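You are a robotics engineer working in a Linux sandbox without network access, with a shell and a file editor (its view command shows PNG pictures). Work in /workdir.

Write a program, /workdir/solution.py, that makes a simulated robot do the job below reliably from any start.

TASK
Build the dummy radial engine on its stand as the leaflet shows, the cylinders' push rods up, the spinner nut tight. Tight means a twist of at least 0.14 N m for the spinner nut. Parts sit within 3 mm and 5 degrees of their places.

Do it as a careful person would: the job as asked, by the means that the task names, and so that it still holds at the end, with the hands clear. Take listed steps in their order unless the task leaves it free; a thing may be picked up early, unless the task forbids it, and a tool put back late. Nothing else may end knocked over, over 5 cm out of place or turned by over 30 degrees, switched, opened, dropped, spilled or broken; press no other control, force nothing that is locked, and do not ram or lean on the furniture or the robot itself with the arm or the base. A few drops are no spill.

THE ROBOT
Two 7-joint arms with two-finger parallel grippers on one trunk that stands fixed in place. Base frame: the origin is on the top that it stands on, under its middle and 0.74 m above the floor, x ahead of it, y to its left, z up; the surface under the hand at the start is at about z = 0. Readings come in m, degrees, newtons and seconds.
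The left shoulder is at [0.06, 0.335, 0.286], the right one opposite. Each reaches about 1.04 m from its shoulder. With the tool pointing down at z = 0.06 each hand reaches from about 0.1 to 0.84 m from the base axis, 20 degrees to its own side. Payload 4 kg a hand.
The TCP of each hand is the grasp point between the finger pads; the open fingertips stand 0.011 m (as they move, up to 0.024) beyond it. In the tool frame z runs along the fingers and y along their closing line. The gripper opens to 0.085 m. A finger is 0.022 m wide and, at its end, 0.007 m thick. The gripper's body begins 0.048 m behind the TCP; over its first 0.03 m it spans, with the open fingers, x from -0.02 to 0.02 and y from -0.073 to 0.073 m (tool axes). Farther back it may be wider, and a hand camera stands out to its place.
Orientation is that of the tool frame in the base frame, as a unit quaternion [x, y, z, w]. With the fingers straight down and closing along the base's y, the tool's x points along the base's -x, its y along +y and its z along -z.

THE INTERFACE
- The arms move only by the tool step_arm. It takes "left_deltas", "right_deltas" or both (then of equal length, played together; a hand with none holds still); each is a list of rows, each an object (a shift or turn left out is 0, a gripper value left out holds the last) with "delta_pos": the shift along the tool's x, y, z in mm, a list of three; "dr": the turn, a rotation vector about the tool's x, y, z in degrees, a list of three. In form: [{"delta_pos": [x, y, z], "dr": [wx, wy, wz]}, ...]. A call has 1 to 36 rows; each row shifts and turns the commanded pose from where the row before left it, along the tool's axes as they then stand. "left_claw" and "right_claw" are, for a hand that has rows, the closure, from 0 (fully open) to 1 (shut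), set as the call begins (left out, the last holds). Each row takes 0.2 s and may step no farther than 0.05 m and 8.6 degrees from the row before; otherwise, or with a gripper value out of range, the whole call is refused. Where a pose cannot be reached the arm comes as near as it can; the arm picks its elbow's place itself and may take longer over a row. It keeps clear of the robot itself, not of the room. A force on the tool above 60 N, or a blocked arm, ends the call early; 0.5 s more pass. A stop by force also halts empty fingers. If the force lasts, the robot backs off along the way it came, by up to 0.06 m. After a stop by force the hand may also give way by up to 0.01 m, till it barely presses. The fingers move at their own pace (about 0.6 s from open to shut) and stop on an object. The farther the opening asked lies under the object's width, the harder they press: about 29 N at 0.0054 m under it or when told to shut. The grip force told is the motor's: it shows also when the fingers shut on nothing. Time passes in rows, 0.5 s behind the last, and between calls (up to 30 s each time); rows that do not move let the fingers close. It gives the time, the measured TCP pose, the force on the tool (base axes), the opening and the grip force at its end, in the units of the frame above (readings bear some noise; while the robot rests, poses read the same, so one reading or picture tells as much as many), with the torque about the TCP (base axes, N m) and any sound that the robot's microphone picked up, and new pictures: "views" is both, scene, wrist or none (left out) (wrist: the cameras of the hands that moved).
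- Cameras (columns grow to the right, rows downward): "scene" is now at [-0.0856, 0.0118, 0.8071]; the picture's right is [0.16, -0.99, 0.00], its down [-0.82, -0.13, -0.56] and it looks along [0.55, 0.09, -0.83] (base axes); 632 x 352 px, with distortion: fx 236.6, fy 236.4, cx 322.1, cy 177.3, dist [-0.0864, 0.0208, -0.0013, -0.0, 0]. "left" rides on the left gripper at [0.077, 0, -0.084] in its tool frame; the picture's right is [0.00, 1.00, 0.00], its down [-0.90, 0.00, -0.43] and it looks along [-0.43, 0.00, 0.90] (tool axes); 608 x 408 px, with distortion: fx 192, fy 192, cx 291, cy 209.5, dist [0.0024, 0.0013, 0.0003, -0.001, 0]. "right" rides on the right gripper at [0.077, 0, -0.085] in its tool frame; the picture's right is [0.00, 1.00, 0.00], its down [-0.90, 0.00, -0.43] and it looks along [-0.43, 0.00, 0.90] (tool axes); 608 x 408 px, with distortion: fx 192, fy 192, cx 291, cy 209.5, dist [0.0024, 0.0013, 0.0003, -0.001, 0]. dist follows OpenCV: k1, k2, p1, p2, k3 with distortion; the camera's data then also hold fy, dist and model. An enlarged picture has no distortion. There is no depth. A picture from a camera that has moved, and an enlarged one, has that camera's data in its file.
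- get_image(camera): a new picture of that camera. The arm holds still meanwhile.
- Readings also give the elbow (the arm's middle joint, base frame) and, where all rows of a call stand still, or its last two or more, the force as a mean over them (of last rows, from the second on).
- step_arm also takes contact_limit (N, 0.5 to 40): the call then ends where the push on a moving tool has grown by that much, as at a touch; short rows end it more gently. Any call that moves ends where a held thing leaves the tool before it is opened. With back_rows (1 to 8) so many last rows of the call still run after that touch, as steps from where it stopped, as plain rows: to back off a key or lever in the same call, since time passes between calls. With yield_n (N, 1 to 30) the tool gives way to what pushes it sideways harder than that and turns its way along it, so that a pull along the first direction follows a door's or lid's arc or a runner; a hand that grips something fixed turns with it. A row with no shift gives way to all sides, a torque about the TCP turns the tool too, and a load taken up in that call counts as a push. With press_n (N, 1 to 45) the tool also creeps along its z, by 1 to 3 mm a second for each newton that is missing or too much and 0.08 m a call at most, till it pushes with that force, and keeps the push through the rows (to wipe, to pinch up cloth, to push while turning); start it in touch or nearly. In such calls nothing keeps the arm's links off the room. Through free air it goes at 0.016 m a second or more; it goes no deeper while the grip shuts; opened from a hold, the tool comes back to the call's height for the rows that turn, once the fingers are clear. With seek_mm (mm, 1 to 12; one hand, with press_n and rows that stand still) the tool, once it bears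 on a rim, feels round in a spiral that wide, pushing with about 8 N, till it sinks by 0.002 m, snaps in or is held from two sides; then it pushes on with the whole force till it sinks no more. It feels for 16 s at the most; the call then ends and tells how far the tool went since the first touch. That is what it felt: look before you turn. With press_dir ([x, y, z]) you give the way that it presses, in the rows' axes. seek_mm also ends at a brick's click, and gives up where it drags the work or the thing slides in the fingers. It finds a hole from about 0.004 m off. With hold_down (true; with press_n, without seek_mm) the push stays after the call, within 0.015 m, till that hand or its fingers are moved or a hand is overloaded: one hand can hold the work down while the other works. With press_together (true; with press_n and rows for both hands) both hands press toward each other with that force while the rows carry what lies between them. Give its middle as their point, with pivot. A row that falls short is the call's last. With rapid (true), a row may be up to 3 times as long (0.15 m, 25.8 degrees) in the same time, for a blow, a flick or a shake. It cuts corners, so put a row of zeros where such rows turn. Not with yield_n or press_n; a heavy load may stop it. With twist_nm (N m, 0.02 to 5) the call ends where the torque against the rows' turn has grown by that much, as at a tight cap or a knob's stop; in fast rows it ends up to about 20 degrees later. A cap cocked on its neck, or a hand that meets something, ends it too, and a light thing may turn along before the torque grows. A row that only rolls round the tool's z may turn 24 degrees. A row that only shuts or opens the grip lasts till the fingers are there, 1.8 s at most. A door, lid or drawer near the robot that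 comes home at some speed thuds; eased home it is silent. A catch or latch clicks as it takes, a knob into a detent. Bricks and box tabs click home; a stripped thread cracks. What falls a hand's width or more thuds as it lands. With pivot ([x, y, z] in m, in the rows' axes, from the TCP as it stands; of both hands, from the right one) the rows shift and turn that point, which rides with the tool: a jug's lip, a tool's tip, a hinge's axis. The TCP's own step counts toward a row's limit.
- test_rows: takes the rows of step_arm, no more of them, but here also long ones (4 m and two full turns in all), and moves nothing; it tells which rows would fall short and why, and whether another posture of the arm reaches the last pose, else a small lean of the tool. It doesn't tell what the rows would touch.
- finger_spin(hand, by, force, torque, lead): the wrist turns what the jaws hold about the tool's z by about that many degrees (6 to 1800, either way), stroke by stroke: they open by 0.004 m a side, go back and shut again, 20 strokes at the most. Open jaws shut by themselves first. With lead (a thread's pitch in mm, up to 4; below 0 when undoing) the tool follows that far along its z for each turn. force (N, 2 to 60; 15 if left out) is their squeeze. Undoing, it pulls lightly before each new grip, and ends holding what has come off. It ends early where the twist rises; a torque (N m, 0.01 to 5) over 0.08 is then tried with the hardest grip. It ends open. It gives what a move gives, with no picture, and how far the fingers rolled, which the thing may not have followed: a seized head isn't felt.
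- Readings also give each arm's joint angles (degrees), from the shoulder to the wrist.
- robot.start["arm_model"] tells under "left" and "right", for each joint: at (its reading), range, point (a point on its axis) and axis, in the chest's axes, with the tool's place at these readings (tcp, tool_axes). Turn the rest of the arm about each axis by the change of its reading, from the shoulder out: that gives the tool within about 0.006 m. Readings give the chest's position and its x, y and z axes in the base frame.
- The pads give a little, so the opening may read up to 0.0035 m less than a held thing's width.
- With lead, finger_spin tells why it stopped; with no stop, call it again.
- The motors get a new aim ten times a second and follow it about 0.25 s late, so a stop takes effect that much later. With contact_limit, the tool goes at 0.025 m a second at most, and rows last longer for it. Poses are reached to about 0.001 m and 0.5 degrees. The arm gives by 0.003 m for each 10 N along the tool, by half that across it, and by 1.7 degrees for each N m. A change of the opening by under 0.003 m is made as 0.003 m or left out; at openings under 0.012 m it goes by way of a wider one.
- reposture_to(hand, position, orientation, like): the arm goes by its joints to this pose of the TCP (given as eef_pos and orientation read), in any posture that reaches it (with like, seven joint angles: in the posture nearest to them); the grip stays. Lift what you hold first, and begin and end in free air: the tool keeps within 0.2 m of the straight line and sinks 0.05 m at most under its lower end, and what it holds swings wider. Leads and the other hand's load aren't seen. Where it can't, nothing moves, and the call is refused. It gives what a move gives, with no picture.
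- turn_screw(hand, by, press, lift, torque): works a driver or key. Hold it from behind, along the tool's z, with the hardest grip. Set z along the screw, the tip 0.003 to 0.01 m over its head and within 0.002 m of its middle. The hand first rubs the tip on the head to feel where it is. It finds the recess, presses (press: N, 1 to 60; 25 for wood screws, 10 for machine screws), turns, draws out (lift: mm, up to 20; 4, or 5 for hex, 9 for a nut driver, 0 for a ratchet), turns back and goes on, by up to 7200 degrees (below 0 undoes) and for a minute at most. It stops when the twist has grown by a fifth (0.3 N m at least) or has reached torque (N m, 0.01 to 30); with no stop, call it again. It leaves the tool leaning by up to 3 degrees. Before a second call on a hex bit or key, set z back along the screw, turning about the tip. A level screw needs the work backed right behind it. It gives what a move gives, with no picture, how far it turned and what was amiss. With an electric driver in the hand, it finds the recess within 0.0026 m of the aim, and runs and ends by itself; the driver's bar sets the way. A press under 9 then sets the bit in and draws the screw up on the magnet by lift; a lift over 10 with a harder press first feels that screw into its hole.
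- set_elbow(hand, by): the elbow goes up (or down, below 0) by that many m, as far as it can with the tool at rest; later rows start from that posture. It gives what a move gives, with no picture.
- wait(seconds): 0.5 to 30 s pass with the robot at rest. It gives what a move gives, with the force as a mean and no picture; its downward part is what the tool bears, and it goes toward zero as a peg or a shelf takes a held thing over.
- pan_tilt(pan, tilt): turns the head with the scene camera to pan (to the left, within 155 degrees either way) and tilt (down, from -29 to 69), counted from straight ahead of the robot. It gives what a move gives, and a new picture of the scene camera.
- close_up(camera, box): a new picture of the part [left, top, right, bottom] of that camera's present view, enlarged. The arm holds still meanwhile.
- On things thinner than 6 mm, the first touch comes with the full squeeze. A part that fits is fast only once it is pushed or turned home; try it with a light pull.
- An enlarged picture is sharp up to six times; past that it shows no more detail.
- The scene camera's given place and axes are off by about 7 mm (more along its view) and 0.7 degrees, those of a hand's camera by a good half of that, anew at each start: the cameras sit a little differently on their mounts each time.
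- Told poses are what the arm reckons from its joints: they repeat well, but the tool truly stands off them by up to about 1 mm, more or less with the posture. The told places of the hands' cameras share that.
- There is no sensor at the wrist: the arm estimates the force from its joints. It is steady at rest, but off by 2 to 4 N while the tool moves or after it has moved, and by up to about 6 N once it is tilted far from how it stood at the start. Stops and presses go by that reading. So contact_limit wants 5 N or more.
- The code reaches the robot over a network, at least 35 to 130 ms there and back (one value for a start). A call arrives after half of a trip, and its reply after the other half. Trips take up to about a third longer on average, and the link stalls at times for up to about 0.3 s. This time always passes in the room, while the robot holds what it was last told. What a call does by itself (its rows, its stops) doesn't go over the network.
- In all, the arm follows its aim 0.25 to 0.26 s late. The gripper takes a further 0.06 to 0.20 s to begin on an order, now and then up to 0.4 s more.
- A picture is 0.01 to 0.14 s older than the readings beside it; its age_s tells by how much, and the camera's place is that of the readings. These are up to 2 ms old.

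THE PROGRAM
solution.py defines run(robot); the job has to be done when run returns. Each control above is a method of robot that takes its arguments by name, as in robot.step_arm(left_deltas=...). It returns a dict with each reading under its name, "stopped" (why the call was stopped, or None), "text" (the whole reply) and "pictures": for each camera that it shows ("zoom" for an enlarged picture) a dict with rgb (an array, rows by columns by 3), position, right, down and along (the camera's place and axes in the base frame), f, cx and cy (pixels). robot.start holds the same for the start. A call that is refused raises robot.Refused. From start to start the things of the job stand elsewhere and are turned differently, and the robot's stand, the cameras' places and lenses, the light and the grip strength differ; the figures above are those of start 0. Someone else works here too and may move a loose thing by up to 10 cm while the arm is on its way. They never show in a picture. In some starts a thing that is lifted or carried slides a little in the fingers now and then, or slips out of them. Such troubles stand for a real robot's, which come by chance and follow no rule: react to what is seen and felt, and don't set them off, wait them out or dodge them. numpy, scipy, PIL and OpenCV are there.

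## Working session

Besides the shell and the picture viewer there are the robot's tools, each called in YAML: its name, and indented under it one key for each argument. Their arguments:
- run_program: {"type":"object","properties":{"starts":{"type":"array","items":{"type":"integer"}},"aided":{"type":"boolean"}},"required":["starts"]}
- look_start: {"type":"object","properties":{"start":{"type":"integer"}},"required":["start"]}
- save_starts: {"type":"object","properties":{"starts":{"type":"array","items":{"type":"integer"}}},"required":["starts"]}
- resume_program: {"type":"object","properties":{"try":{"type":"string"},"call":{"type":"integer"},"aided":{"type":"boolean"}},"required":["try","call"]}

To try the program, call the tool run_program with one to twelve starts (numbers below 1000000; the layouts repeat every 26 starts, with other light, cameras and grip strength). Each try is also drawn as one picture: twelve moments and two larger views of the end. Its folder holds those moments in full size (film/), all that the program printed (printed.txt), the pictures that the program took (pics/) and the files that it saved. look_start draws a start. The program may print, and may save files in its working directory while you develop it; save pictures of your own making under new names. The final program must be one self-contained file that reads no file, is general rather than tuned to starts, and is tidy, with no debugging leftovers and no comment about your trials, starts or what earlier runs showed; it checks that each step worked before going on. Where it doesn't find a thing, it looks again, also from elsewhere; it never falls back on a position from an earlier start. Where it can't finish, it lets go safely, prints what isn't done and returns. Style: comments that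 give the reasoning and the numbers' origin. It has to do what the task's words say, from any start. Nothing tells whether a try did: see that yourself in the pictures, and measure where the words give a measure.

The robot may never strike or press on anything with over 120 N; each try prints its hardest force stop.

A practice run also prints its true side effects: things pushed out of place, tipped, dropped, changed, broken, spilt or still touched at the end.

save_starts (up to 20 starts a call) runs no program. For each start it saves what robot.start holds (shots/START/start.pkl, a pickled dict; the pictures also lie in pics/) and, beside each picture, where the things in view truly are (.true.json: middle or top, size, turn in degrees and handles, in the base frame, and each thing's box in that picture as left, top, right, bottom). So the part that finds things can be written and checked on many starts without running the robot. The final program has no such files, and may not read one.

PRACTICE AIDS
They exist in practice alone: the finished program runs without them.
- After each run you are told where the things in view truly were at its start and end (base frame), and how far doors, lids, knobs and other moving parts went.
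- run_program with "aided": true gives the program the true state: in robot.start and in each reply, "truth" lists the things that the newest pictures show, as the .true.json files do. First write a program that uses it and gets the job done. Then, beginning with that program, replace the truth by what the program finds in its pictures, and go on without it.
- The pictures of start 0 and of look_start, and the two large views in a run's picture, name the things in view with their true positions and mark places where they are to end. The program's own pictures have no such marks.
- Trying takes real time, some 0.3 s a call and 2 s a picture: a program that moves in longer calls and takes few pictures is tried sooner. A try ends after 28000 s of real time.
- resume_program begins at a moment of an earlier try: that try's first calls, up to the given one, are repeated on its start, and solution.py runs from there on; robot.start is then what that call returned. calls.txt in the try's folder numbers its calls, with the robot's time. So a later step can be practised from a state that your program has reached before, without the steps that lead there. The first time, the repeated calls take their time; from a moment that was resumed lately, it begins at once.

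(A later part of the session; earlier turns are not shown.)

```bash
cd /workdir; cat src/b_shapes.py; cat dev_common.py; cat rs.sh
```

```text
# ---------------------------------------------------------------- models of the things
# All sizes are in mm and were measured by triangulation from close-ups of the kit.

def box(xs, ys, zs):
    return np.array([[x, y, z] for x in xs for y in ys for z in zs]) * MM


def lathe(*profile, sides=40):
    """Corners of a body of revolution about z, from (radius, height) pairs."""
    a = np.arange(sides) * 2 * np.pi / sides
    return np.vstack([np.column_stack([r * np.cos(a), r * np.sin(a), np.full(sides, z)])
                      for r, z in profile]) * MM


def rounded_box(xs, ys, zs, radius):
    ball = lathe(*[(radius * np.cos(a), radius * np.sin(a)) for a in np.linspace(-90, 90, 9) * DEG],
                 sides=16)
    core = box(*[(low + radius, high - radius) for low, high in (xs, ys, zs)])
    return (core[:, None] + ball).reshape(-1, 3)


class Shape:
    """Convex solids and the edges that a camera can see on them.

    rims are further circles about z as (radius, height, +1 or -1 for the side they face): the
    mouths of holes and seams, which convex solids cannot have. A polished shape mirrors what is around it.
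    """

    def __init__(self, solids, rims=(), spacing=1.5 * MM, polished=False):
        self.hulls, self.rims, self.spacing = [ConvexHull(corners) for corners in solids], rims, spacing
        self.polished = polished
        self.solids = [hull.points[hull.vertices] for hull in self.hulls]
        # The sides of each solid's bounding box count as faces too: that keeps gap() tight at sharp edges.
        sides = np.vstack([np.eye(3), -np.eye(3)])
        boxes = [np.column_stack([sides, -(solid @ sides.T).max(0)]) for solid in self.solids]
        self.planes = [np.unique(np.vstack([hull.equations, bounds]).round(6), axis=0)
                       for hull, bounds in zip(self.hulls, boxes)]
        corners = np.vstack(self.solids)
        self.middle, self.top = (corners.min(0) + corners.max(0)) / 2, corners[:, 2].max()
        self.radius = norm(corners - self.middle, axis=1).max()

    @cached_property
    def edges(self):
        """Points along all edges, their tangents and the normals of the two faces that meet there."""
        rows = [self._edges_of(k, hull) for k, hull in enumerate(self.hulls)]
        for radius, height, side in self.rims:
            rim = lathe((radius, height), sides=max(24, int(2 * np.pi * radius * MM / self.spacing)))
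            tangent = np.cross(UP, rim) / (radius * MM)
            rows.append(np.hstack([rim, tangent, np.tile(side * UP, (len(rim), 1)), 0 * rim]))
        return np.split(np.vstack(rows), 4, axis=1)

    @cached_property
    def cloud(self):
        """Points all over the shape, about 3 mm apart."""
        points = self.edges[0]
        return points[np.unique((points / (3 * MM)).round(), axis=0, return_index=True)[1]]

    def _edges_of(self, index, hull):
        rows, normals = [], hull.equations[:, :3]
        for i, (triangle, neighbours) in enumerate(zip(hull.simplices, hull.neighbors)):
            for corner, j in enumerate(neighbours):
                if i < j and normals[i] @ normals[j] < 0.9999:
                    a, b = hull.points[np.delete(triangle, corner)]
                    count = max(1, round(norm(b - a) / self.spacing))
                    rest = np.r_[(b - a) / norm(b - a), normals[i], normals[j]]
                    rows += [np.r_[a + (b - a) * (k + 0.5) / count, rest] for k in range(count)]
        rows = np.array(rows)
        for k, planes in enumerate(self.planes):
            if k != index:
                rows = rows[(rows[:, :3] @ planes[:, :3].T + planes[:, 3]).max(1) > 0.02 * MM]
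        return rows

    def hides(self, eye, points):
        """Which points this shape hides from the eye (both in the shape's frame)."""
        rays = points - eye
        end = 1 - 0.3 * MM / norm(rays, axis=1)
        hidden = np.zeros(len(points), bool)
        for planes in self.planes:
            rate = rays @ planes[:, :3].T + 1e-12
            at = -(planes[:, :3] @ eye + planes[:, 3] + 0.03 * MM) / rate
            enter, leave = np.where(rate < 0, at, 0).max(1), np.where(rate > 0, at, 1).min(1)
            hidden |= enter < np.minimum(leave, end)
        return hidden

    def edges_seen(self, eye):
        """Points and tangents of the outline and of the creases (over 30 degrees) in sight."""
        points, tangents, face_a, face_b = self.edges
        front_a, front_b = (((eye - points) * face).sum(1) > 0 for face in (face_a, face_b))
        crease = (face_a * face_b).sum(1) < 0.85
        index = np.flatnonzero((front_a != front_b) | (front_a & crease))
        index = index[~self.hides(eye, points[index])]
        return points[index], tangents[index]

    def gap(self, points):
        """A lower bound of the points' distance from the shape; negative inside it."""
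        return np.min([(points @ planes[:, :3].T + planes[:, 3]).max(-1) for planes in self.planes], axis=0)


def fingertip(opening):
    """How far the fingertips stand beyond the TCP; they swing on links 57.5 mm long."""
    return np.sqrt((57.5 * MM) ** 2 - (opening / 2 - 5.7 * MM) ** 2) - 33 * MM


def hand_shape(opening, camera=True):
    """Both fingers, the gripper's body and its camera, in the tool frame."""
    half, tip = opening / 2 / MM, fingertip(opening) / MM
    finger = np.vstack([box((-x, x), (half, y), (z,)) for x, y, z in
                        ((11, half + 8, tip), (11, half + 13, tip - 4), (20, half + 32, tip - 45),
                         (20, 69, -75), (20, 69, -95))])
    solids = [finger, finger * [1, -1, 1], box((-22, 22), (-45, 45), (-48, -200))]
    return Shape(solids + [box((-45, 100), (-55, 55), (-75, -200))] * camera)


def stand_shape():
    """Origin on the shaft's axis at the red plate's top, x through the middle of a slot.

    The crankcase is a heptagonal wall from 30 to 35 mm out and 24.5 mm high. Its slots are
    14.7 mm wide, chamfered at the mouth, and end 6 mm over the plate.
    """
    mitre = np.tan(np.pi / 7)
    solids = [lathe((92, -4), (92, 0), sides=96), lathe((4, 0), (4, 91.8), (3, 96), sides=24)]
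    for k in range(7):
        for side in (1, -1):
            post = [[r, side * t, z] for r in (30, 35.1) for t, z in
                    ((7.35, 0), (7.35, 23.15), (8.7, 24.5), (r * mitre, 24.5), (r * mitre, 0))]
            solids.append(apply(about('z', k * 360 / 7), np.array(post) * MM))
        solids.append(apply(about('z', k * 360 / 7), box((30, 35.1), (-7.35, 7.35), (0, 6))))
    return Shape(solids, spacing=2.5 * MM)


def cylinder_shape():
    """Origin in the neck between the two flanges, x toward the head, the push rods on top."""
    rod = apply(ON_ITS_SIDE, lathe((1, 0), sides=12))
    solids = [box((-5.55, -3.15), (-9.9, 9.9), (-9.7, 9.7)),
              box((3.2, 5.75), (-12.85, 12.85), (-12.7, 12.7)),
              apply(ON_ITS_SIDE, lathe((7, -3.15), (7, 3.2), sides=24)),
              apply(ON_ITS_SIDE, lathe((12.6, 5.75), (12.6, 46.5), sides=24))]
    for side in (1, -1):
        solids.append(rounded_box((44.75, 57.65), (2.8, 11.15), (5.4, 18.1), 2.5) * [1, side, 1])
        ends = np.array([[8.7, side * 4.2, 14.2], [44.75, side * 6.6, 15.3]]) * MM
        solids.append(np.vstack([rod + end for end in ends]))
    return Shape(solids)


def disc(radius, height, chamfer):
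    return lathe((radius - chamfer, 0), (radius, chamfer), (radius, height - chamfer),
                 (radius - chamfer, height))


def bored_disc(radius, height, polished=False):
    return Shape([disc(radius, height, 0.4)], [(4.2, height, 1), (4.2, 0, -1)], polished=polished)


def ring_shape():
    """Put together from wedges, so that the table shows through it."""
    profile = (16.5, 0), (21, 0), (23, 2), (23, 8), (21, 10), (16.5, 10)
    corners = lathe(*profile, sides=24).reshape(len(profile), 24, 3)
    return Shape([corners[:, [k - 1, k]].reshape(-1, 3) for k in range(24)])


def cover_shape():
    return Shape([lathe((34.5, 0), (34.5, 4), sides=64), lathe((28.4, 4), (24, 14)),
                  lathe((15, 14), (15, 28.8), (13.8, 30))], [(4.2, 30, 1), (4.2, 0, -1)])


def propeller_shape():
    """The hub, and the blades along x as flat outlines at half its height."""
    outline = ((12, 5.5), (45, 11.5), (65, 12), (90, 9), (108, 5), (114, 1))
    blade = np.array([[r, side * half, z] for r, half in outline
                      for side in (1, -1) for z in (5.9, 6.1)]) * MM
    return Shape([disc(12, 12, 0.4), blade, blade * [-1, 1, 1]], [(4.2, 12, 1), (4.2, 0, -1)])


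def nut_shape():
    """A fluted collar 15 mm high under a dome."""
    profile = ((13, 0), (13, 15), (12.4, 19.5), (10.4, 25), (7.6, 29), (4, 31.8), (1, 33))
    return Shape([lathe(*profile, sides=32)], [(4.2, 0, -1), (13.1, 15, 1), (13.1, 15, -1)], polished=True)


class Kind:
    """One kind of part.

    rests: the turns in which it can lie, the usual ones first; usual: how many those are.
    grips: ways to hold it for fitting, best first, as (a point on the tool's axis, the fingers'
        closing line, their span), all in the part's frame; spare_grips: ways only to move it.
    floor: how low the fingertips may reach beside it while it is upright.
    seat: its height over the plate on the finished engine.
    """

    def __init__(self, name, shape, colour, floor, seat, rests, grips, spare_grips=(), usual=1):
        self.name, self.shape, self.colour, self.usual = name, shape, colour, usual
        self.floor, self.seat, self.grips, self.spare_grips = floor * MM, seat * MM, grips, list(spare_grips)
        self.rests = [frame(rest[:3, 3]) @ self.lying(rest) for rest in rests]
        # Spheres that enclose it; a long part takes a row of small ones.
        self.balls = ([(shape.middle, shape.radius)] if shape.radius < 0.05 else
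                      [(shape.middle + [x, 0, 0], 0.022) for x in np.linspace(-0.1, 0.1, 7)])

    def lying(self, turn, place=(0, 0)):
        """The pose in which it is turned so and touches the table, with its middle over a place."""
        pose = frame(rotation=turn[:3, :3])
        lowest = apply(pose, np.vstack(self.shape.solids))[:, 2].min()
        return frame(np.r_[place[:2] - apply(pose, self.shape.middle)[:2], -lowest]) @ pose


def grip(point, line, span):
    return np.array(point) * MM, np.array(line), span * MM


def all_round(height, span):
    return [grip((0, 0, height), about('z', turn)[:3, 1], span) for turn in range(0, 360, 15)]


def aslant(shape):
    """Grips between the two outermost corners along lines in the y-z plane."""
    corners = np.vstack(shape.solids)
    lines = [about('x', turn)[:3, 1] for turn in range(0, 360, 20) if turn % 180]
    ends = [corners[np.argsort(corners @ line)[[0, -1]]] for line in lines]
    return [((low + high) / 2, line, (high - low) @ line) for (low, high), line in zip(ends, lines)]


UPRIGHT, PEG_HEIGHT = np.eye(4), 14 * MM
CYLINDER = Kind('cylinder', cylinder_shape(), 'grey', -8, 13.6,
                [UPRIGHT, about('x', 90), about('x', -90), about('x', 180) @ about('y', 6), about('y', -90)],
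                [grip((x, 0, 0), (0, 1, 0), 25.5) for x in (24, 31, 17)],
                [grip((x, 0, 0), (0, -1, 0), 25.5) for x in (24, 31, 17, 10, 40)]
                + [grip((x, 0, 0), (0, 1, 0), 25.5) for x in (10, 40)]
                + [grip((26, 0, 5), (way, 0, 0), 63.2) for way in (1, -1)])
COVER = Kind('cover', cover_shape(), 'grey', 17, 24.5, [UPRIGHT, about('x', 180)], all_round(30, 30))
RING = Kind('ignition ring', ring_shape(), 'gold', 2, 38.5, [UPRIGHT], all_round(16, 46))
HUB = Kind('drive hub', bored_disc(13, 12, polished=True), 'grey', 2, 54.5, [UPRIGHT, ON_ITS_SIDE], all_round(15, 26))
PROPELLER = Kind('propeller', propeller_shape(), 'wood', 2, 66.5, [UPRIGHT], all_round(16, 24)[::12])
WASHER = Kind('washer', bored_disc(12, 4), 'blue', -3.5, 78.5, [shift(z=PEG_HEIGHT), UPRIGHT],
              all_round(11, 24), usual=2)
NUT = Kind('spinner nut', nut_shape(), 'grey', 3, 82.5, [ON_ITS_SIDE, about('y', 99), UPRIGHT], all_round(14, 26),
           aslant(nut_shape()), usual=3)
STEPS = [CYLINDER] * 7 + [COVER, RING, HUB, PROPELLER, WASHER, NUT]

STAND = stand_shape()
PLATE_HEIGHT, PLATE_RADIUS = 43 * MM, 92 * MM
WALL_TOP, SHAFT_TOP = 24.5 * MM, 96 * MM

PLATE = Shape(STAND.solids[:1])
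FOOT = Shape([box((-66, 66), (-66, 66), (-43, -31))])       # the board under the plate
PEG = Shape([lathe((36, 0), (36, 5)), lathe((9, 5), (9, 14), (4, 22))])        # the washer's holder

# The leaflet is an A3 board that leans back on a prop; its origin is the middle of its lower edge and it faces +y.
LEAFLET = Shape([np.array([[x, y, z] for x in (-210, 210) for y, z in section]) * MM for section in
                 (((0, 0), (-151, 267), (-5, 0)), ((-6, 0), (-105, 180), (-193, 0)))], spacing=10 * MM)

# ---- DEV
import pickle, json
np.set_printoptions(suppress=True, linewidth=160)
COUNT = [0]
def show(view, items, tag, scale=2):
    im = cv2.resize(view.rgb[..., ::-1], None, fx=scale, fy=scale, interpolation=cv2.INTER_CUBIC)
    for k, (shape, pose) in enumerate(items):
        _, px, _ = view.expected_edges(shape, pose)
        for u, v in (px + 0.5) * scale - 0.5:
            cv2.circle(im, (int(round(u * 16)), int(round(v * 16))), 14, [(0, 255, 255), (255, 0, 255), (255, 255, 0)][k % 3], -1, cv2.LINE_AA, 4)
    COUNT[0] += 1
    cv2.imwrite(f'v{COUNT[0]:03d}_{tag}.jpg', im)
def fmt(p):
    s = step_of(p); return f'[{(s[:3]/MM).round(2)} {(s[3:]/DEG).round(2)}]'
def st(arm, tag=''):
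    r = arm.cell.reading
    log(f'{tag} z={arm.pose[2,3]/MM:.1f} off={fmt(inv(arm.aim)@arm.pose)} F={arm.force} w={arm.opening/MM:.1f} stop={r["stopped"]}')
def room1():
    return Room(shift(.4506, .2067, .043) @ about('z', -90), shift(.474, -.072, 0) @ about('z', 7) @ shift(y=.0965),
                about('z', 180), [(-1.2, -0.44), (0.3, 0.45)])
def log(*a): print(f'{NOW[0]:.0f}', *a, file=open('log.txt', 'a'))
NOW = [0]; TRUTH = []
MOUNT0 = frame((.077, 0, -.085), Rotation.from_matrix(np.array([[0, 1, 0], [-.9026, 0, -.4305], [-.4305, 0, .9026]]).T).as_matrix())
def log_bias(arm, view):
    T = view.tool
    open('bias.txt', 'a').write(f'{arm.side} {arm.aim[:3,3].round(3)} cam-aim {((T-arm.aim)[:3,3]/MM).round(2)} read-aim {((arm.pose-arm.aim)[:3,3]/MM).round(2)} rot {(step_of(inv(arm.aim)@T)[3:]/DEG).round(2)}\n')
NAMES = dict(zip(('finned cylinder', 'crankcase cover', 'ignition ring', 'drive hub', 'wooden propeller', 'propeller washer', 'spinner nut'), list(dict.fromkeys(STEPS))))
def true_things(k):
    import glob
    T = {}
    for f in glob.glob(f'/workdir/shots/{k % 26}/pics/*.true.json'):
        for t in json.load(open(f))['things']: T[(t['name'], tuple(t['centre']))] = t
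    out = []
    for t in T.values():
        kind = NAMES.get(t['name'])
        if kind:
            p = about('z', t['yaw']) @ kind.rests[0]
            out.append(Thing(kind, frame(np.r_[t['centre'][:2] - apply(p, kind.shape.middle)[:2], 0]) @ p))
    return out, [t for t in T.values() if t['name'] == 'leaflet'][0]

def keep(tag, name, view, pose, **more):
    COUNT[0] += 1
    pickle.dump(dict(tag=tag, name=name, png=cv2.imencode('.png', view.rgb)[1], f=view.f, centre=view.centre, pose=view.pose, tool=getattr(view, 'tool', None),
                     screens=[(s.solids, p) for s, p in view.screens], guess=pose, **more), open(f'k{COUNT[0]:03d}_{tag}.pkl', 'wb'))
def kept(path):
    d = pickle.load(open(path, 'rb')); P = d['pose']
    v = View(dict(rgb=cv2.imdecode(d['png'], 1), f=d['f'], cx=d['centre'][0], cy=d['centre'][1], position=P[:3, 3], right=P[:3, 0], down=P[:3, 1], along=P[:3, 2]))
    v.tool, v.screens = d['tool'], [(Shape(s), p) for s, p in d['screens']]
    d['kind'] = {k.name: k for k in STEPS}.get(d['name'])
    return v, d
def resumed(robot, k):
    now = robot.start
    class Fake: start = {**pickle.load(open(f'/workdir/shots/{k}/start.pkl', 'rb')), **{a: b for a, b in now.items() if a != 'pictures'}}
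    cell = Cell(Fake); cell.robot = robot
    return cell
def extra(r):
    return {k: v for k, v in r.items() if not k.startswith(('left_', 'right_', 'chest', 'head', 'text', 'pictures'))}
def six(a): return nudge(np.array(a) * np.repeat([MM, DEG], 3))
RIVALS = []

SHARES = []
def log_share(s): SHARES.append(float(round(s, 2)))
def log_bias(arm, view): pass
def truth_near(kind, p):
    c = [t for t in TRUTH if kind is None or NAMES.get(t['name']) is kind]
    if not c: return ''
    t = min(c, key=lambda t: norm(np.array(t['centre']) - p))
    return f"truth {t['name'][:8]} d={((p - t['centre']) / MM).round(1)} yaw {t['yaw']} tilt {t['tilt']}"
def log_survey(bench, view, open_table, queue):
    im = view.rgb[..., ::-1].copy(); im[~open_table] //= 2
    for t in bench.things:
        for u in view.expected_edges(t.kind.shape, t.pose)[1][::3]: cv2.circle(im, tuple(np.clip(u, -999, 999).round().astype(int)), 0, (255, 255, 0), -1)
    for p, s in queue: cv2.circle(im, tuple(view.project(p).round().astype(int)), int(s * view.scale(p) / 2) + 3, (0, 255, 255), 1)
    COUNT[0] += 1; cv2.imwrite(f'v{COUNT[0]:03d}_survey.jpg', im); log('survey', COUNT[0], len(queue))
def log_found(view, blob, thing, hint=None):
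    keep('found', thing.kind.name if thing else None, view, thing.pose if thing else None, blob=cv2.imencode('.png', blob.astype(np.uint8))[1], truth=list(TRUTH), hint=hint and (hint.kind.name, hint.pose, hint.sure))
    at = thing.middle if thing else view.on_level(np.argwhere(blob).mean(0)[::-1], .012)
    log('found', COUNT[0], thing and f'{thing.kind.name} yaw {heading(thing.pose[:3, 0]):.0f} up {thing.pose[2,2]:.2f} m {thing.merit:.2f}', at.round(3), RIVALS, truth_near(None, at))
def log_plan(p): log('PLAN', p.thing.kind.name, p.arm.side, p.thing.middle.round(3), *(('span', round(p.grasp.span/MM), 'leans', np.round(p.grasp.leans), 'open', round(p.opening/MM), 'cost', round(p.cost), 'fetch' * p.fetch, 'drawn' * (len(p.way) > 3)) if p.grasp else ('DRAG', (p.way[2] - p.way[1])[:2, 3].round(3))))
def log_held(arm, view, expected, pose, merit):
    keep('held', arm.load.name, view, expected, truth=list(TRUTH), fit=pose)
    log('held', COUNT[0], arm.load.name, round(merit, 2), fmt(inv(view.tool @ frame(arm.held[:3, 3])) @ pose @ frame(rotation=arm.held[:3, :3].T)), f'w={arm.opening/MM:.1f}', truth_near(arm.load, apply(pose, arm.load.shape.middle)))
def log_fitted(view, part, pose, share):
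    show(view, [(part.kind.shape, pose)], 'fitted', 1)
    log('FITTED', COUNT[0], part.kind.name, round(share, 2), fmt(inv(part.pose) @ pose), truth_near(part.kind, part.middle))
_call = Cell.call
def call(self, tool, **a):
    r = _call(self, tool, **a); NOW[0] = r.get('t', NOW[0])
    if NOW[0] > 2200: raise RuntimeError('dev cutoff')
    if r.get('truth') and r.get('pictures'): TRUTH[:] = r['truth']['things'] if isinstance(r['truth'], dict) else r['truth']
    if r.get('stopped') and 'contact_limit' not in a or 'sound' in r and r['sound']: log('!', tool, r.get('stopped'), r.get('sound'), [(a.aim[:3, 3].round(3), a.pose[:3, 3].round(3), round(a.opening, 3), a.load.name) for a in self.arms if a.load])
    return r
Cell.call = call
_print = print
def print(*a, **k):
    if 'file' not in k and 'NOW' in globals() and NOW[0]: log('PRINT', *a)
    _print(*a, **k)
# ---- snapshots
import sys, io
CALLS = [0]
_consts = lambda: {**{'K' + k.name: k for k in STEPS}, **{'S' + k.name: k.shape for k in STEPS}, 'PEG': PEG, 'STAND': STAND}
class _P(pickle.Pickler):
    def persistent_id(self, o):
        if o is ROBOT[0]: return 'robot'
        if isinstance(o, (Kind, Shape)): return next((n for n, v in _consts().items() if v is o), None)
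        if isinstance(o, (Job, Cell, Arm, Head, Bench, Planner, Room, Thing, Plan, Grasp, Chain)): return None
    def reducer_override(self, o):
        if isinstance(o, type) and o.__name__ in ('Job', 'Cell', 'Arm', 'Head', 'Bench', 'Planner', 'Room', 'Thing', 'Plan', 'Grasp', 'Chain', 'Shape'):
            return eval, ('__import__("builtins")._CLS["%s"]' % o.__name__,)
        return NotImplemented
class _U(pickle.Unpickler):
    def persistent_load(self, n): return ROBOT[0] if n == 'robot' else _consts()[n]
ROBOT = [object()]
def snapshot(job):
    ROBOT[0] = job.cell.robot
    try:
        with open(f's{CALLS[0]:03d}.pkl', 'wb') as f: _P(f).dump(job)
    except Exception as e: log('snapshot failed', repr(e))
def restore(path, robot=None):
    import builtins
    builtins._CLS = globals()
    class Dead: Refused = ValueError
    ROBOT[0] = robot or Dead
    job = _U(open(path, 'rb')).load()
    NOW[0] = job.cell.reading['t']
    if robot: job.cell.reading.update({a: b for a, b in robot.start.items() if a != 'arm_model'})
    return job
_call2 = Cell.call
def call2(self, tool, **a):
    try: r = _call2(self, tool, **a)
    except Setback:
        if tool == 'reposture_to': log('REFUSED', a['hand'], self.reading[a['hand'] + '_joint angles'], np.round(a['like'], 1).tolist(), 'other', self.reading[{'left': 'right', 'right': 'left'}[a['hand']] + '_joint angles'])
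        raise
    CALLS[0] += 1
    return r
Cell.call = call2
#!/bin/bash
# rs.sh RUN call nsteps : build a resume hook
(echo; echo "SNAP='/workdir/runs/$1/s$(printf %03d $2).pkl'; NSTEPS=$3"; cat tmp/hr.py; [ -n "$4" ] && cat $4) > tmp/h.py; ./build.sh tmp/h.py
```

```bash
cd /workdir; cat t_rim.py; cat t_pyaw.py; cat tmp/hr.py; cat t_sim.py; grep -h square runs/035*/log.txt | head -30; ls runs | tail -50
```

```text
"""which nut poses near the rim have a plan: t_rim.py layout nfitted"""
import sys; from t_sim import *
def setup(k, nfit, things=None):
    rng = np.random.default_rng(k); robot = Fake(k, rng); cell = Cell(robot); p, table, bounds = ST[k]; all_things, lf = true_things(k)
    stand = frame(p - [.002, 0, 0]) @ about('z', round(heading(table[:3, 1]) / 5) * 5); table = about('z', heading(stand[:3, 0]) - 90)
    leaflet = frame(np.r_[lf['centre'][:2], 0]) @ about('z', lf['yaw'] + 180) @ shift(y=.0965)
    b = np.array(bounds); y = stand[:3, 3] @ table[:3, 1]; b[:, 1] = y - .25, y + .635
    cell.room = Room(stand, leaflet, table, b); job = W['job'] = Job(cell)
    for kind in STEPS[:nfit]: job.bench.fitted.append(Thing(kind, job.planner.seats(kind)[0]))
    if nfit > 10: cell.room.posts.append((0.118, 0.125))
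    job.bench.things = [t for t in all_things if t.kind in STEPS[nfit:] and t.kind is not NUT]
    for t in job.bench.things: t.merit = 2.3
    job.bench.peg = [(PEG, frame(t.pose[:3, 3] * [1, 1, 0])) for t in all_things if t.kind is WASHER]
    return job
def describe(p): return p and (p.arm.side, 'DRAG' if p.grasp is None else (round(p.grasp.span / MM), np.round(p.grasp.leans).tolist(), len(p.way), round(p.cost)))
if __name__ == '__main__':
    for nfit in 0, 12:
        job = setup(14, nfit); print(job.room.stand[:3, 3])
        for rest in NUT.rests[:2]:
            for dx in -.002, 0, .002:
                nut = Thing(NUT, NUT.lying(about('z', -35) @ rest, np.array([.311 + dx, .195])), 2.3); job.bench.things.append(nut)
                print(nfit, round(rest[2, 2], 2), dx, describe(job.planner.plan([nut])), len(list(job.planner.options(nut, job.bench.obstacles(but=nut)))))
                job.bench.things.remove(nut)
import sys, glob, json, cv2, numpy as np
import sol; from sol import *
def load(f):
    j = json.load(open(f[:-4] + '.json')); j['rgb'] = cv2.imread(f)[..., ::-1]
    return View(j)
if __name__ == '__main__':
    r, x, y, a, b = sys.argv[1], *map(float, sys.argv[2:6])
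    for f in sorted(glob.glob(f'runs/{r}/pics/*.png')):
        if not a <= int(f.split('/')[-1].split('_')[0]) <= b: continue
        v = load(f); seat = shift(x, y, .043 + PROPELLER.seat)
        if not v.shows(seat[:3, 3]): continue
        found = v.search(PROPELLER.shape, [seat @ about('z', t) for t in range(-90, 90)], .012, v.colours['wood'], keep=1)
        if found: print(f[-14:], round(found[0][0], 2), round(heading(found[0][1][:3, 0])), ((found[0][1] - seat)[:3, 3] / MM).round(1))

def run(robot):
    job = restore(SNAP, robot)
    job.__dict__.setdefault('plan', None); job.planner.__dict__.setdefault('failed', [])
    try:
        for _ in range(min(NSTEPS, 13 - len(job.bench.fitted))): job.advance()
        print('ok')
    except (Setback, Unfinished) as e: print('Not finished', e)
"""Kinematic stand-in for the robot: finds planning dead ends. usage: t_sim.py first last [pslip] [v]"""
import pickle, time, sys, copy, traceback
import importlib, os
sol = importlib.import_module(os.environ.get('SOL', 'sol'))
globals().update({k: v for k, v in vars(sol).items() if not k.startswith('__')})
import builtins; print = builtins.print
ST = pickle.load(open('/workdir/tmp/stands.pkl', 'rb'))
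EV = []; W = {}
class Lost(Exception): pass
for n in 'log st log_held log_fitted snapshot log_survey'.split(): setattr(sol, n, lambda *a, **k: None)
sol.print = lambda *a: EV.append('<' + ' '.join(map(str, a)).replace('Setback: ', '').replace('the ', '')[:60] + '>')
def log_plan(p):
    g = p.grasp
    EV.append(f"{p.thing.kind.name[:4]}{'' if p.arm is W['job'].builder else '(H)'}" + ('DRAG' if g is None else f"{g.leans[0]:+.0f}{'F' * p.fetch}{'' if g.rights else 'L'}{'d' * (len(p.way) > 3)}" + f"@{p.goal[0][0,3]:.2f},{p.goal[0][1,3]:.2f}" * p.fetch))
sol.log_plan = log_plan
Cell.call = sol._call
def free_place(kind, pose, others):
    room = W['true']; body = apply(pose, kind.shape.cloud)
    pts = np.vstack([apply(t.pose, t.kind.shape.cloud) for t in others] + [apply(room.stand, FOOT.cloud)] + [apply(p, s.cloud) for s, p in W['peg']])
    feet = min(norm((body - a.chain.points[1])[:, :2], axis=1).min() for a in W['job'].cell.arms)
    return (KDTree(pts).query(body)[0].min() > 0.004 and FOOT.gap(apply(inv(room.stand), body)).min() > .002 and STAND.gap(apply(inv(room.stand), body)).min() > 0.002
            and room.gap(body).min() > 0 and feet > 0.06 and room.inside_table(body).min() > -0.01)
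class Fake:
    class Refused(Exception): pass
    def __init__(s, k, rng):
        s.start = pickle.load(open(f'/workdir/shots/{k}/start.pkl', 'rb')); s.rng = rng; s.t = 0; s.slip_at = None
        s.r = {a: b for a, b in s.start.items() if a != 'pictures'}
    def arm(s, side): return W['job'].cell.arms[side == 'right']
    def put(s, side, q):
        T = s.arm(side).chain.forward(q[None])[0][0]
        s.r.update({side + '_joint angles': np.degrees(q), side + '_eef_pos': T[:3, 3], side + '_orientation': Rotation.from_matrix(T[:3, :3]).as_quat()})
        return T
    def reply(s, **k): return {**s.r, 't': s.t, 'stopped': None, 'text': '', **k}
    def tick(s, side, dt, T):
        s.t += dt; arm = s.arm(side)
        if s.slip_at and arm.load and s.t > s.slip_at:
            s.slip_at = None; kind = arm.load; at = T @ arm.held; room = W['true']; h = at[2, 3]
            r = room.from_stand(at[:3, 3])
            if r < 0.1:
                if h < 0.09 and r < .045 or r < 0.006: return False       # on its way in
                EV.append('[ENGINE]'); return False
            if room.inside_table(at[:3, 3]) < 0: raise Lost(f'fell off ({kind.name})')
            for n in range(200):
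                rest = kind.rests[s.rng.integers(len(kind.rests))] if h > 0.05 and s.rng.random() < .6 else kind.rests[0 if kind is NUT else -1 if kind is WASHER else 0]
                if kind is WASHER: rest = kind.rests[1]
                pose = kind.lying(about('z', s.rng.uniform(0, 360)) @ rest, at[:2, 3] + s.rng.normal(0, (0.2 if kind is NUT else 0.1) * h + n * .0003, 2))
                if free_place(kind, pose, W['things']): break
            W['things'].append(Thing(kind, pose, 2.3)); s.r[side + '_gripper_width'] = 0.0
            EV.append(f'[slip up={pose[2,2]:.1f} {pose[:2,3].round(2)}]'); return True
    def reposture_to(s, hand, position, orientation, like):
        arm = s.arm(hand); q0 = arm.posture; T = frame(position, Rotation.from_quat(orientation).as_matrix())
        q = arm.chain.settle(np.radians(like)[None] + s.rng.normal(0, 1.5 * DEG, 7), T, 5)[0][0]
        for qq in np.linspace(q0, q, 11)[1:]:
            if s.tick(hand, (np.abs(q - q0).max() / DEG / 20 + .8) / 10, s.put(hand, qq)): return s.reply(stopped='the held thing left the tool')
        job = W['job']; p = job.plan
        if p and not arm.load and W['moves'] and p.thing.kind is not WASHER and s.rng.random() < 0.08:
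            true = min(W['things'], key=lambda t: norm(t.middle - p.thing.middle), default=None)
            for _ in range(50 if true and true.kind is not WASHER else 0):
                pose = frame(about('z', s.rng.uniform(0, 360))[:3, 0] * s.rng.uniform(.03, .1) + true.middle) @ about('z', s.rng.uniform(-15, 15)) @ frame(-true.middle) @ true.pose
                mid = apply(pose, true.kind.shape.middle)
                if (free_place(true.kind, pose, [t for t in W['things'] if t is not true]) and W['true'].from_stand(mid) > .11 and W['true'].inside_table(mid) > .04 and W['true'].gap(mid) > .02):
                    true.pose = pose; W['moves'] -= 1; EV.append(f'[moved {true.kind.name[:4]} {mid[:2].round(2)}]'); break
        return s.reply()
    def step_arm(s, **a):
        side = 'left' if 'left_deltas' in a else 'right'; arm = s.arm(side); q = arm.posture; T = arm.aim; p = W['job'].plan
        if side + '_claw' in a:
            w = 0.085 * (1 - a[side + '_claw']); s.t += .6
            if w == 0 and p and p.grasp:
                true = [t for t in W['things'] if norm(t.middle - p.thing.middle) < .005]
                if true:
                    W['things'].remove(true[0]); w = p.grasp.span
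                    s.slip_at = s.t + s.rng.uniform(1, 8) if s.rng.random() < W['pslip'] else None
            s.r[side + '_gripper_width'] = w
        for row in a[side + '_deltas']:
            T = T @ nudge(np.r_[np.array(row.get('delta_pos', [0, 0, 0])) * MM, np.array(row.get('dr', [0, 0, 0])) * DEG])
            qq, ok = arm.chain.settle(q[None], T, 5)
            if not ok[0] or (qq[0] < arm.chain.low).any() or (qq[0] > arm.chain.high).any(): return s.reply(text='out of reach')
            q = qq[0]
            if s.tick(side, 0.5 if 'contact_limit' in a else 0.2, s.put(side, q)): return s.reply(stopped='the held thing left the tool')
        s.t += .5
        return s.reply()
    def finger_spin(s, **a): s.t += 50; s.slip_at = None; return s.reply(stopped='twist', **{'fingers rolled': 3})
    def wait(s, seconds): s.t += seconds; return s.reply()
def survey(self, camera, around, radius, again=None):
    if isinstance(camera, Head): radius, sure = 0.9, False
    else: radius, sure = max(radius, .1), True
    near = lambda t: norm(t.middle - around) < radius
    same = lambda a, b: a.kind is b.kind and norm(a.pose - b.pose) < .01
    if sure: self.things = [t for t in self.things if t is not again and (not near(t) or any(same(t, u) for u in W['things']))]
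    self.things += [Thing(t.kind, t.pose, 2.3, sure) for t in W['things'] if near(t) and not any(same(t, u) for u in self.things)]
    self.peg = W['peg']
Bench.survey = survey; Bench.refine_leaflet = lambda *a: None; Arm.look = lambda *a: None; Head.align = lambda *a: None
def calibrate(self, engine, guess):
    poses = [self.pose_to_see(guess[:3, 3] + .02 * UP, .3, turn, 30) for turn in range(0, 360, 30)]
    poses = [p for p in poses if len(self.postures_for([p]))]
    if not poses: raise Setback('no cal')
    self.travel([poses[W['rng'].integers(len(poses))]]); return guess
Arm.calibrate = calibrate
Job.measure_load = Job.is_seated = lambda *a: True; Job.square_up = lambda *a: None
_let = Job.let_go
def let_go(self, arm, *a):
    p = arm.plan
    if self.bench.things and self.bench.things[-1].pose is p.goal[0]: W['things'].append(Thing(p.thing.kind, p.goal[0], 2.3))
    _let(arm, *a)
Job.let_go = let_go
_drag = Job.drag
def drag(self, plan):
    min(W['things'], key=lambda t: norm(t.middle - plan.thing.middle)).pose = plan.goal[0]; _drag(self, plan)
Job.drag = drag
def episode(n, pslip):
    k = n % 26; rng = np.random.default_rng(n); EV.clear()
    robot = Fake(k, rng); cell = Cell(robot); p, table, bounds = ST[k]; things, lf = true_things(k)
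    stand = frame(p - [.002, 0, 0]) @ about('z', round(heading(table[:3, 1]) / 5) * 5); table = about('z', heading(stand[:3, 0]) - 90)
    leaflet = frame(np.r_[lf['centre'][:2], 0]) @ about('z', lf['yaw'] + 180) @ shift(y=.0965)
    b = np.array(bounds); y = stand[:3, 3] @ table[:3, 1]; b[:, 1] = y - .25, y + .65
    W.update(true=Room(stand, leaflet, table, b), things=things, rng=rng, moves=2, pslip=pslip, peg=[(PEG, frame(t.pose[:3, 3] * [1, 1, 0])) for t in things if t.kind is WASHER])
    b = b.copy(); b[1, 1] = max(y + rng.uniform(.622, .657), *(a.chain.points[1] @ table[:3, 1] + .095 for a in cell.arms)); b[0, 1] += rng.uniform(-.022, .007)
    cell.room = Room(stand, leaflet @ shift(*rng.normal(0, .003, 2)), table, b)
    for a in cell.arms: a.random = np.random.default_rng(n)
    job = W['job'] = Job(cell); t0 = time.process_time()
    try: job.build(); job.withdraw(); res = 'ok'
    except Lost as e: res = f'LOST {e}'
    except (Setback, Unfinished) as e:
        res = f'FAIL {e} ' + str([(t.middle[:2].round(3).tolist(), round(t.pose[2, 2], 1), round(heading(t.pose[:3, 0]))) for t in things if t.kind is job.bench.due]).replace('np.float64', '')
    except Exception: res = 'CRASH ' + traceback.format_exc()
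    odd = sum(e[0] == '<' and 'slipped' not in e for e in EV)
    return f'{n} L{k} {res} odd={odd} n={len(EV)} t={robot.t:.0f} cpu={time.process_time() - t0:.0f} | ' + ' '.join(EV)
if __name__ == '__main__':
    for n in range(int(sys.argv[1]), int(sys.argv[2])): print(episode(n, float(sys.argv[3]) if len(sys.argv) > 3 else 0), flush=True)
489 square 1.0000000000000002 1.2983179092407227 truth wooden p d=[-0.4  0.3 -6.5] yaw 1.0 tilt 0
638 square 1.0000000000000002 1.2050654888153076 truth wooden p d=[-0.1  0.8 -6.5] yaw -179.0 tilt 0
586 square -1.3246147696727612e-17 1.281779170036316 truth wooden p d=[ 0.  -0.4 -6.5] yaw 180.0 tilt 0
425 square 4.652606582448529e-18 1.3212335109710693 truth wooden p d=[ 1.2 -0.3 -6.5] yaw 180.0 tilt 0
456 square 1.0 1.27866792678833 truth wooden p d=[-0.3 -0.2 -6.5] yaw 1.0 tilt 0
554 square 1.3372023931907878e-17 1.290818691253662 truth wooden p d=[ 0.1 -0.2 -6.5] yaw 180.0 tilt 0
606 square 4.656949733642883e-18 1.257242202758789 truth wooden p d=[-1.1 -0.4 -6.5] yaw 1.0 tilt 0
618 square 0.9999999999999998 1.3477129936218262 truth wooden p d=[ 0.1  0.1 -6.5] yaw 1.0 tilt 0
586 square -1.0 1.2492382526397705 truth wooden p d=[-0.6 -0.1 -6.5] yaw 179.0 tilt 0
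545 square -1.355405597660185e-17 1.3081347942352295 truth wooden p d=[ 0.2  1.4 -6.5] yaw 0.0 tilt 0
510 square 1.0 1.3147242069244385 truth wooden p d=[-0.6 -0.  -6.5] yaw -179.0 tilt 0
605 square 1.0 1.3173246383666992 truth wooden p d=[ 0.9  0.6 -6.5] yaw -179.0 tilt 0
034_start208
034_start210
034_start212
034_start218
034_start219
034_start220
034_start223
034_start225
034_start227
034_start230
034_start231
034_start232
035_start235
035_start238
035_start239
035_start240
035_start242
035_start243
035_start247
035_start248
035_start253
035_start254
035_start257
035_start259
036_start312
036_start313
036_start314
036_start315
036_start316
036_start317
036_start318
036_start319
036_start320
036_start321
036_start322
036_start323
037_start324
037_start325
037_start326
037_start327
037_start328
037_start329
037_start330
037_start331
037_start332
037_start333
037_start334
037_start335
038_start328
039_start328
```

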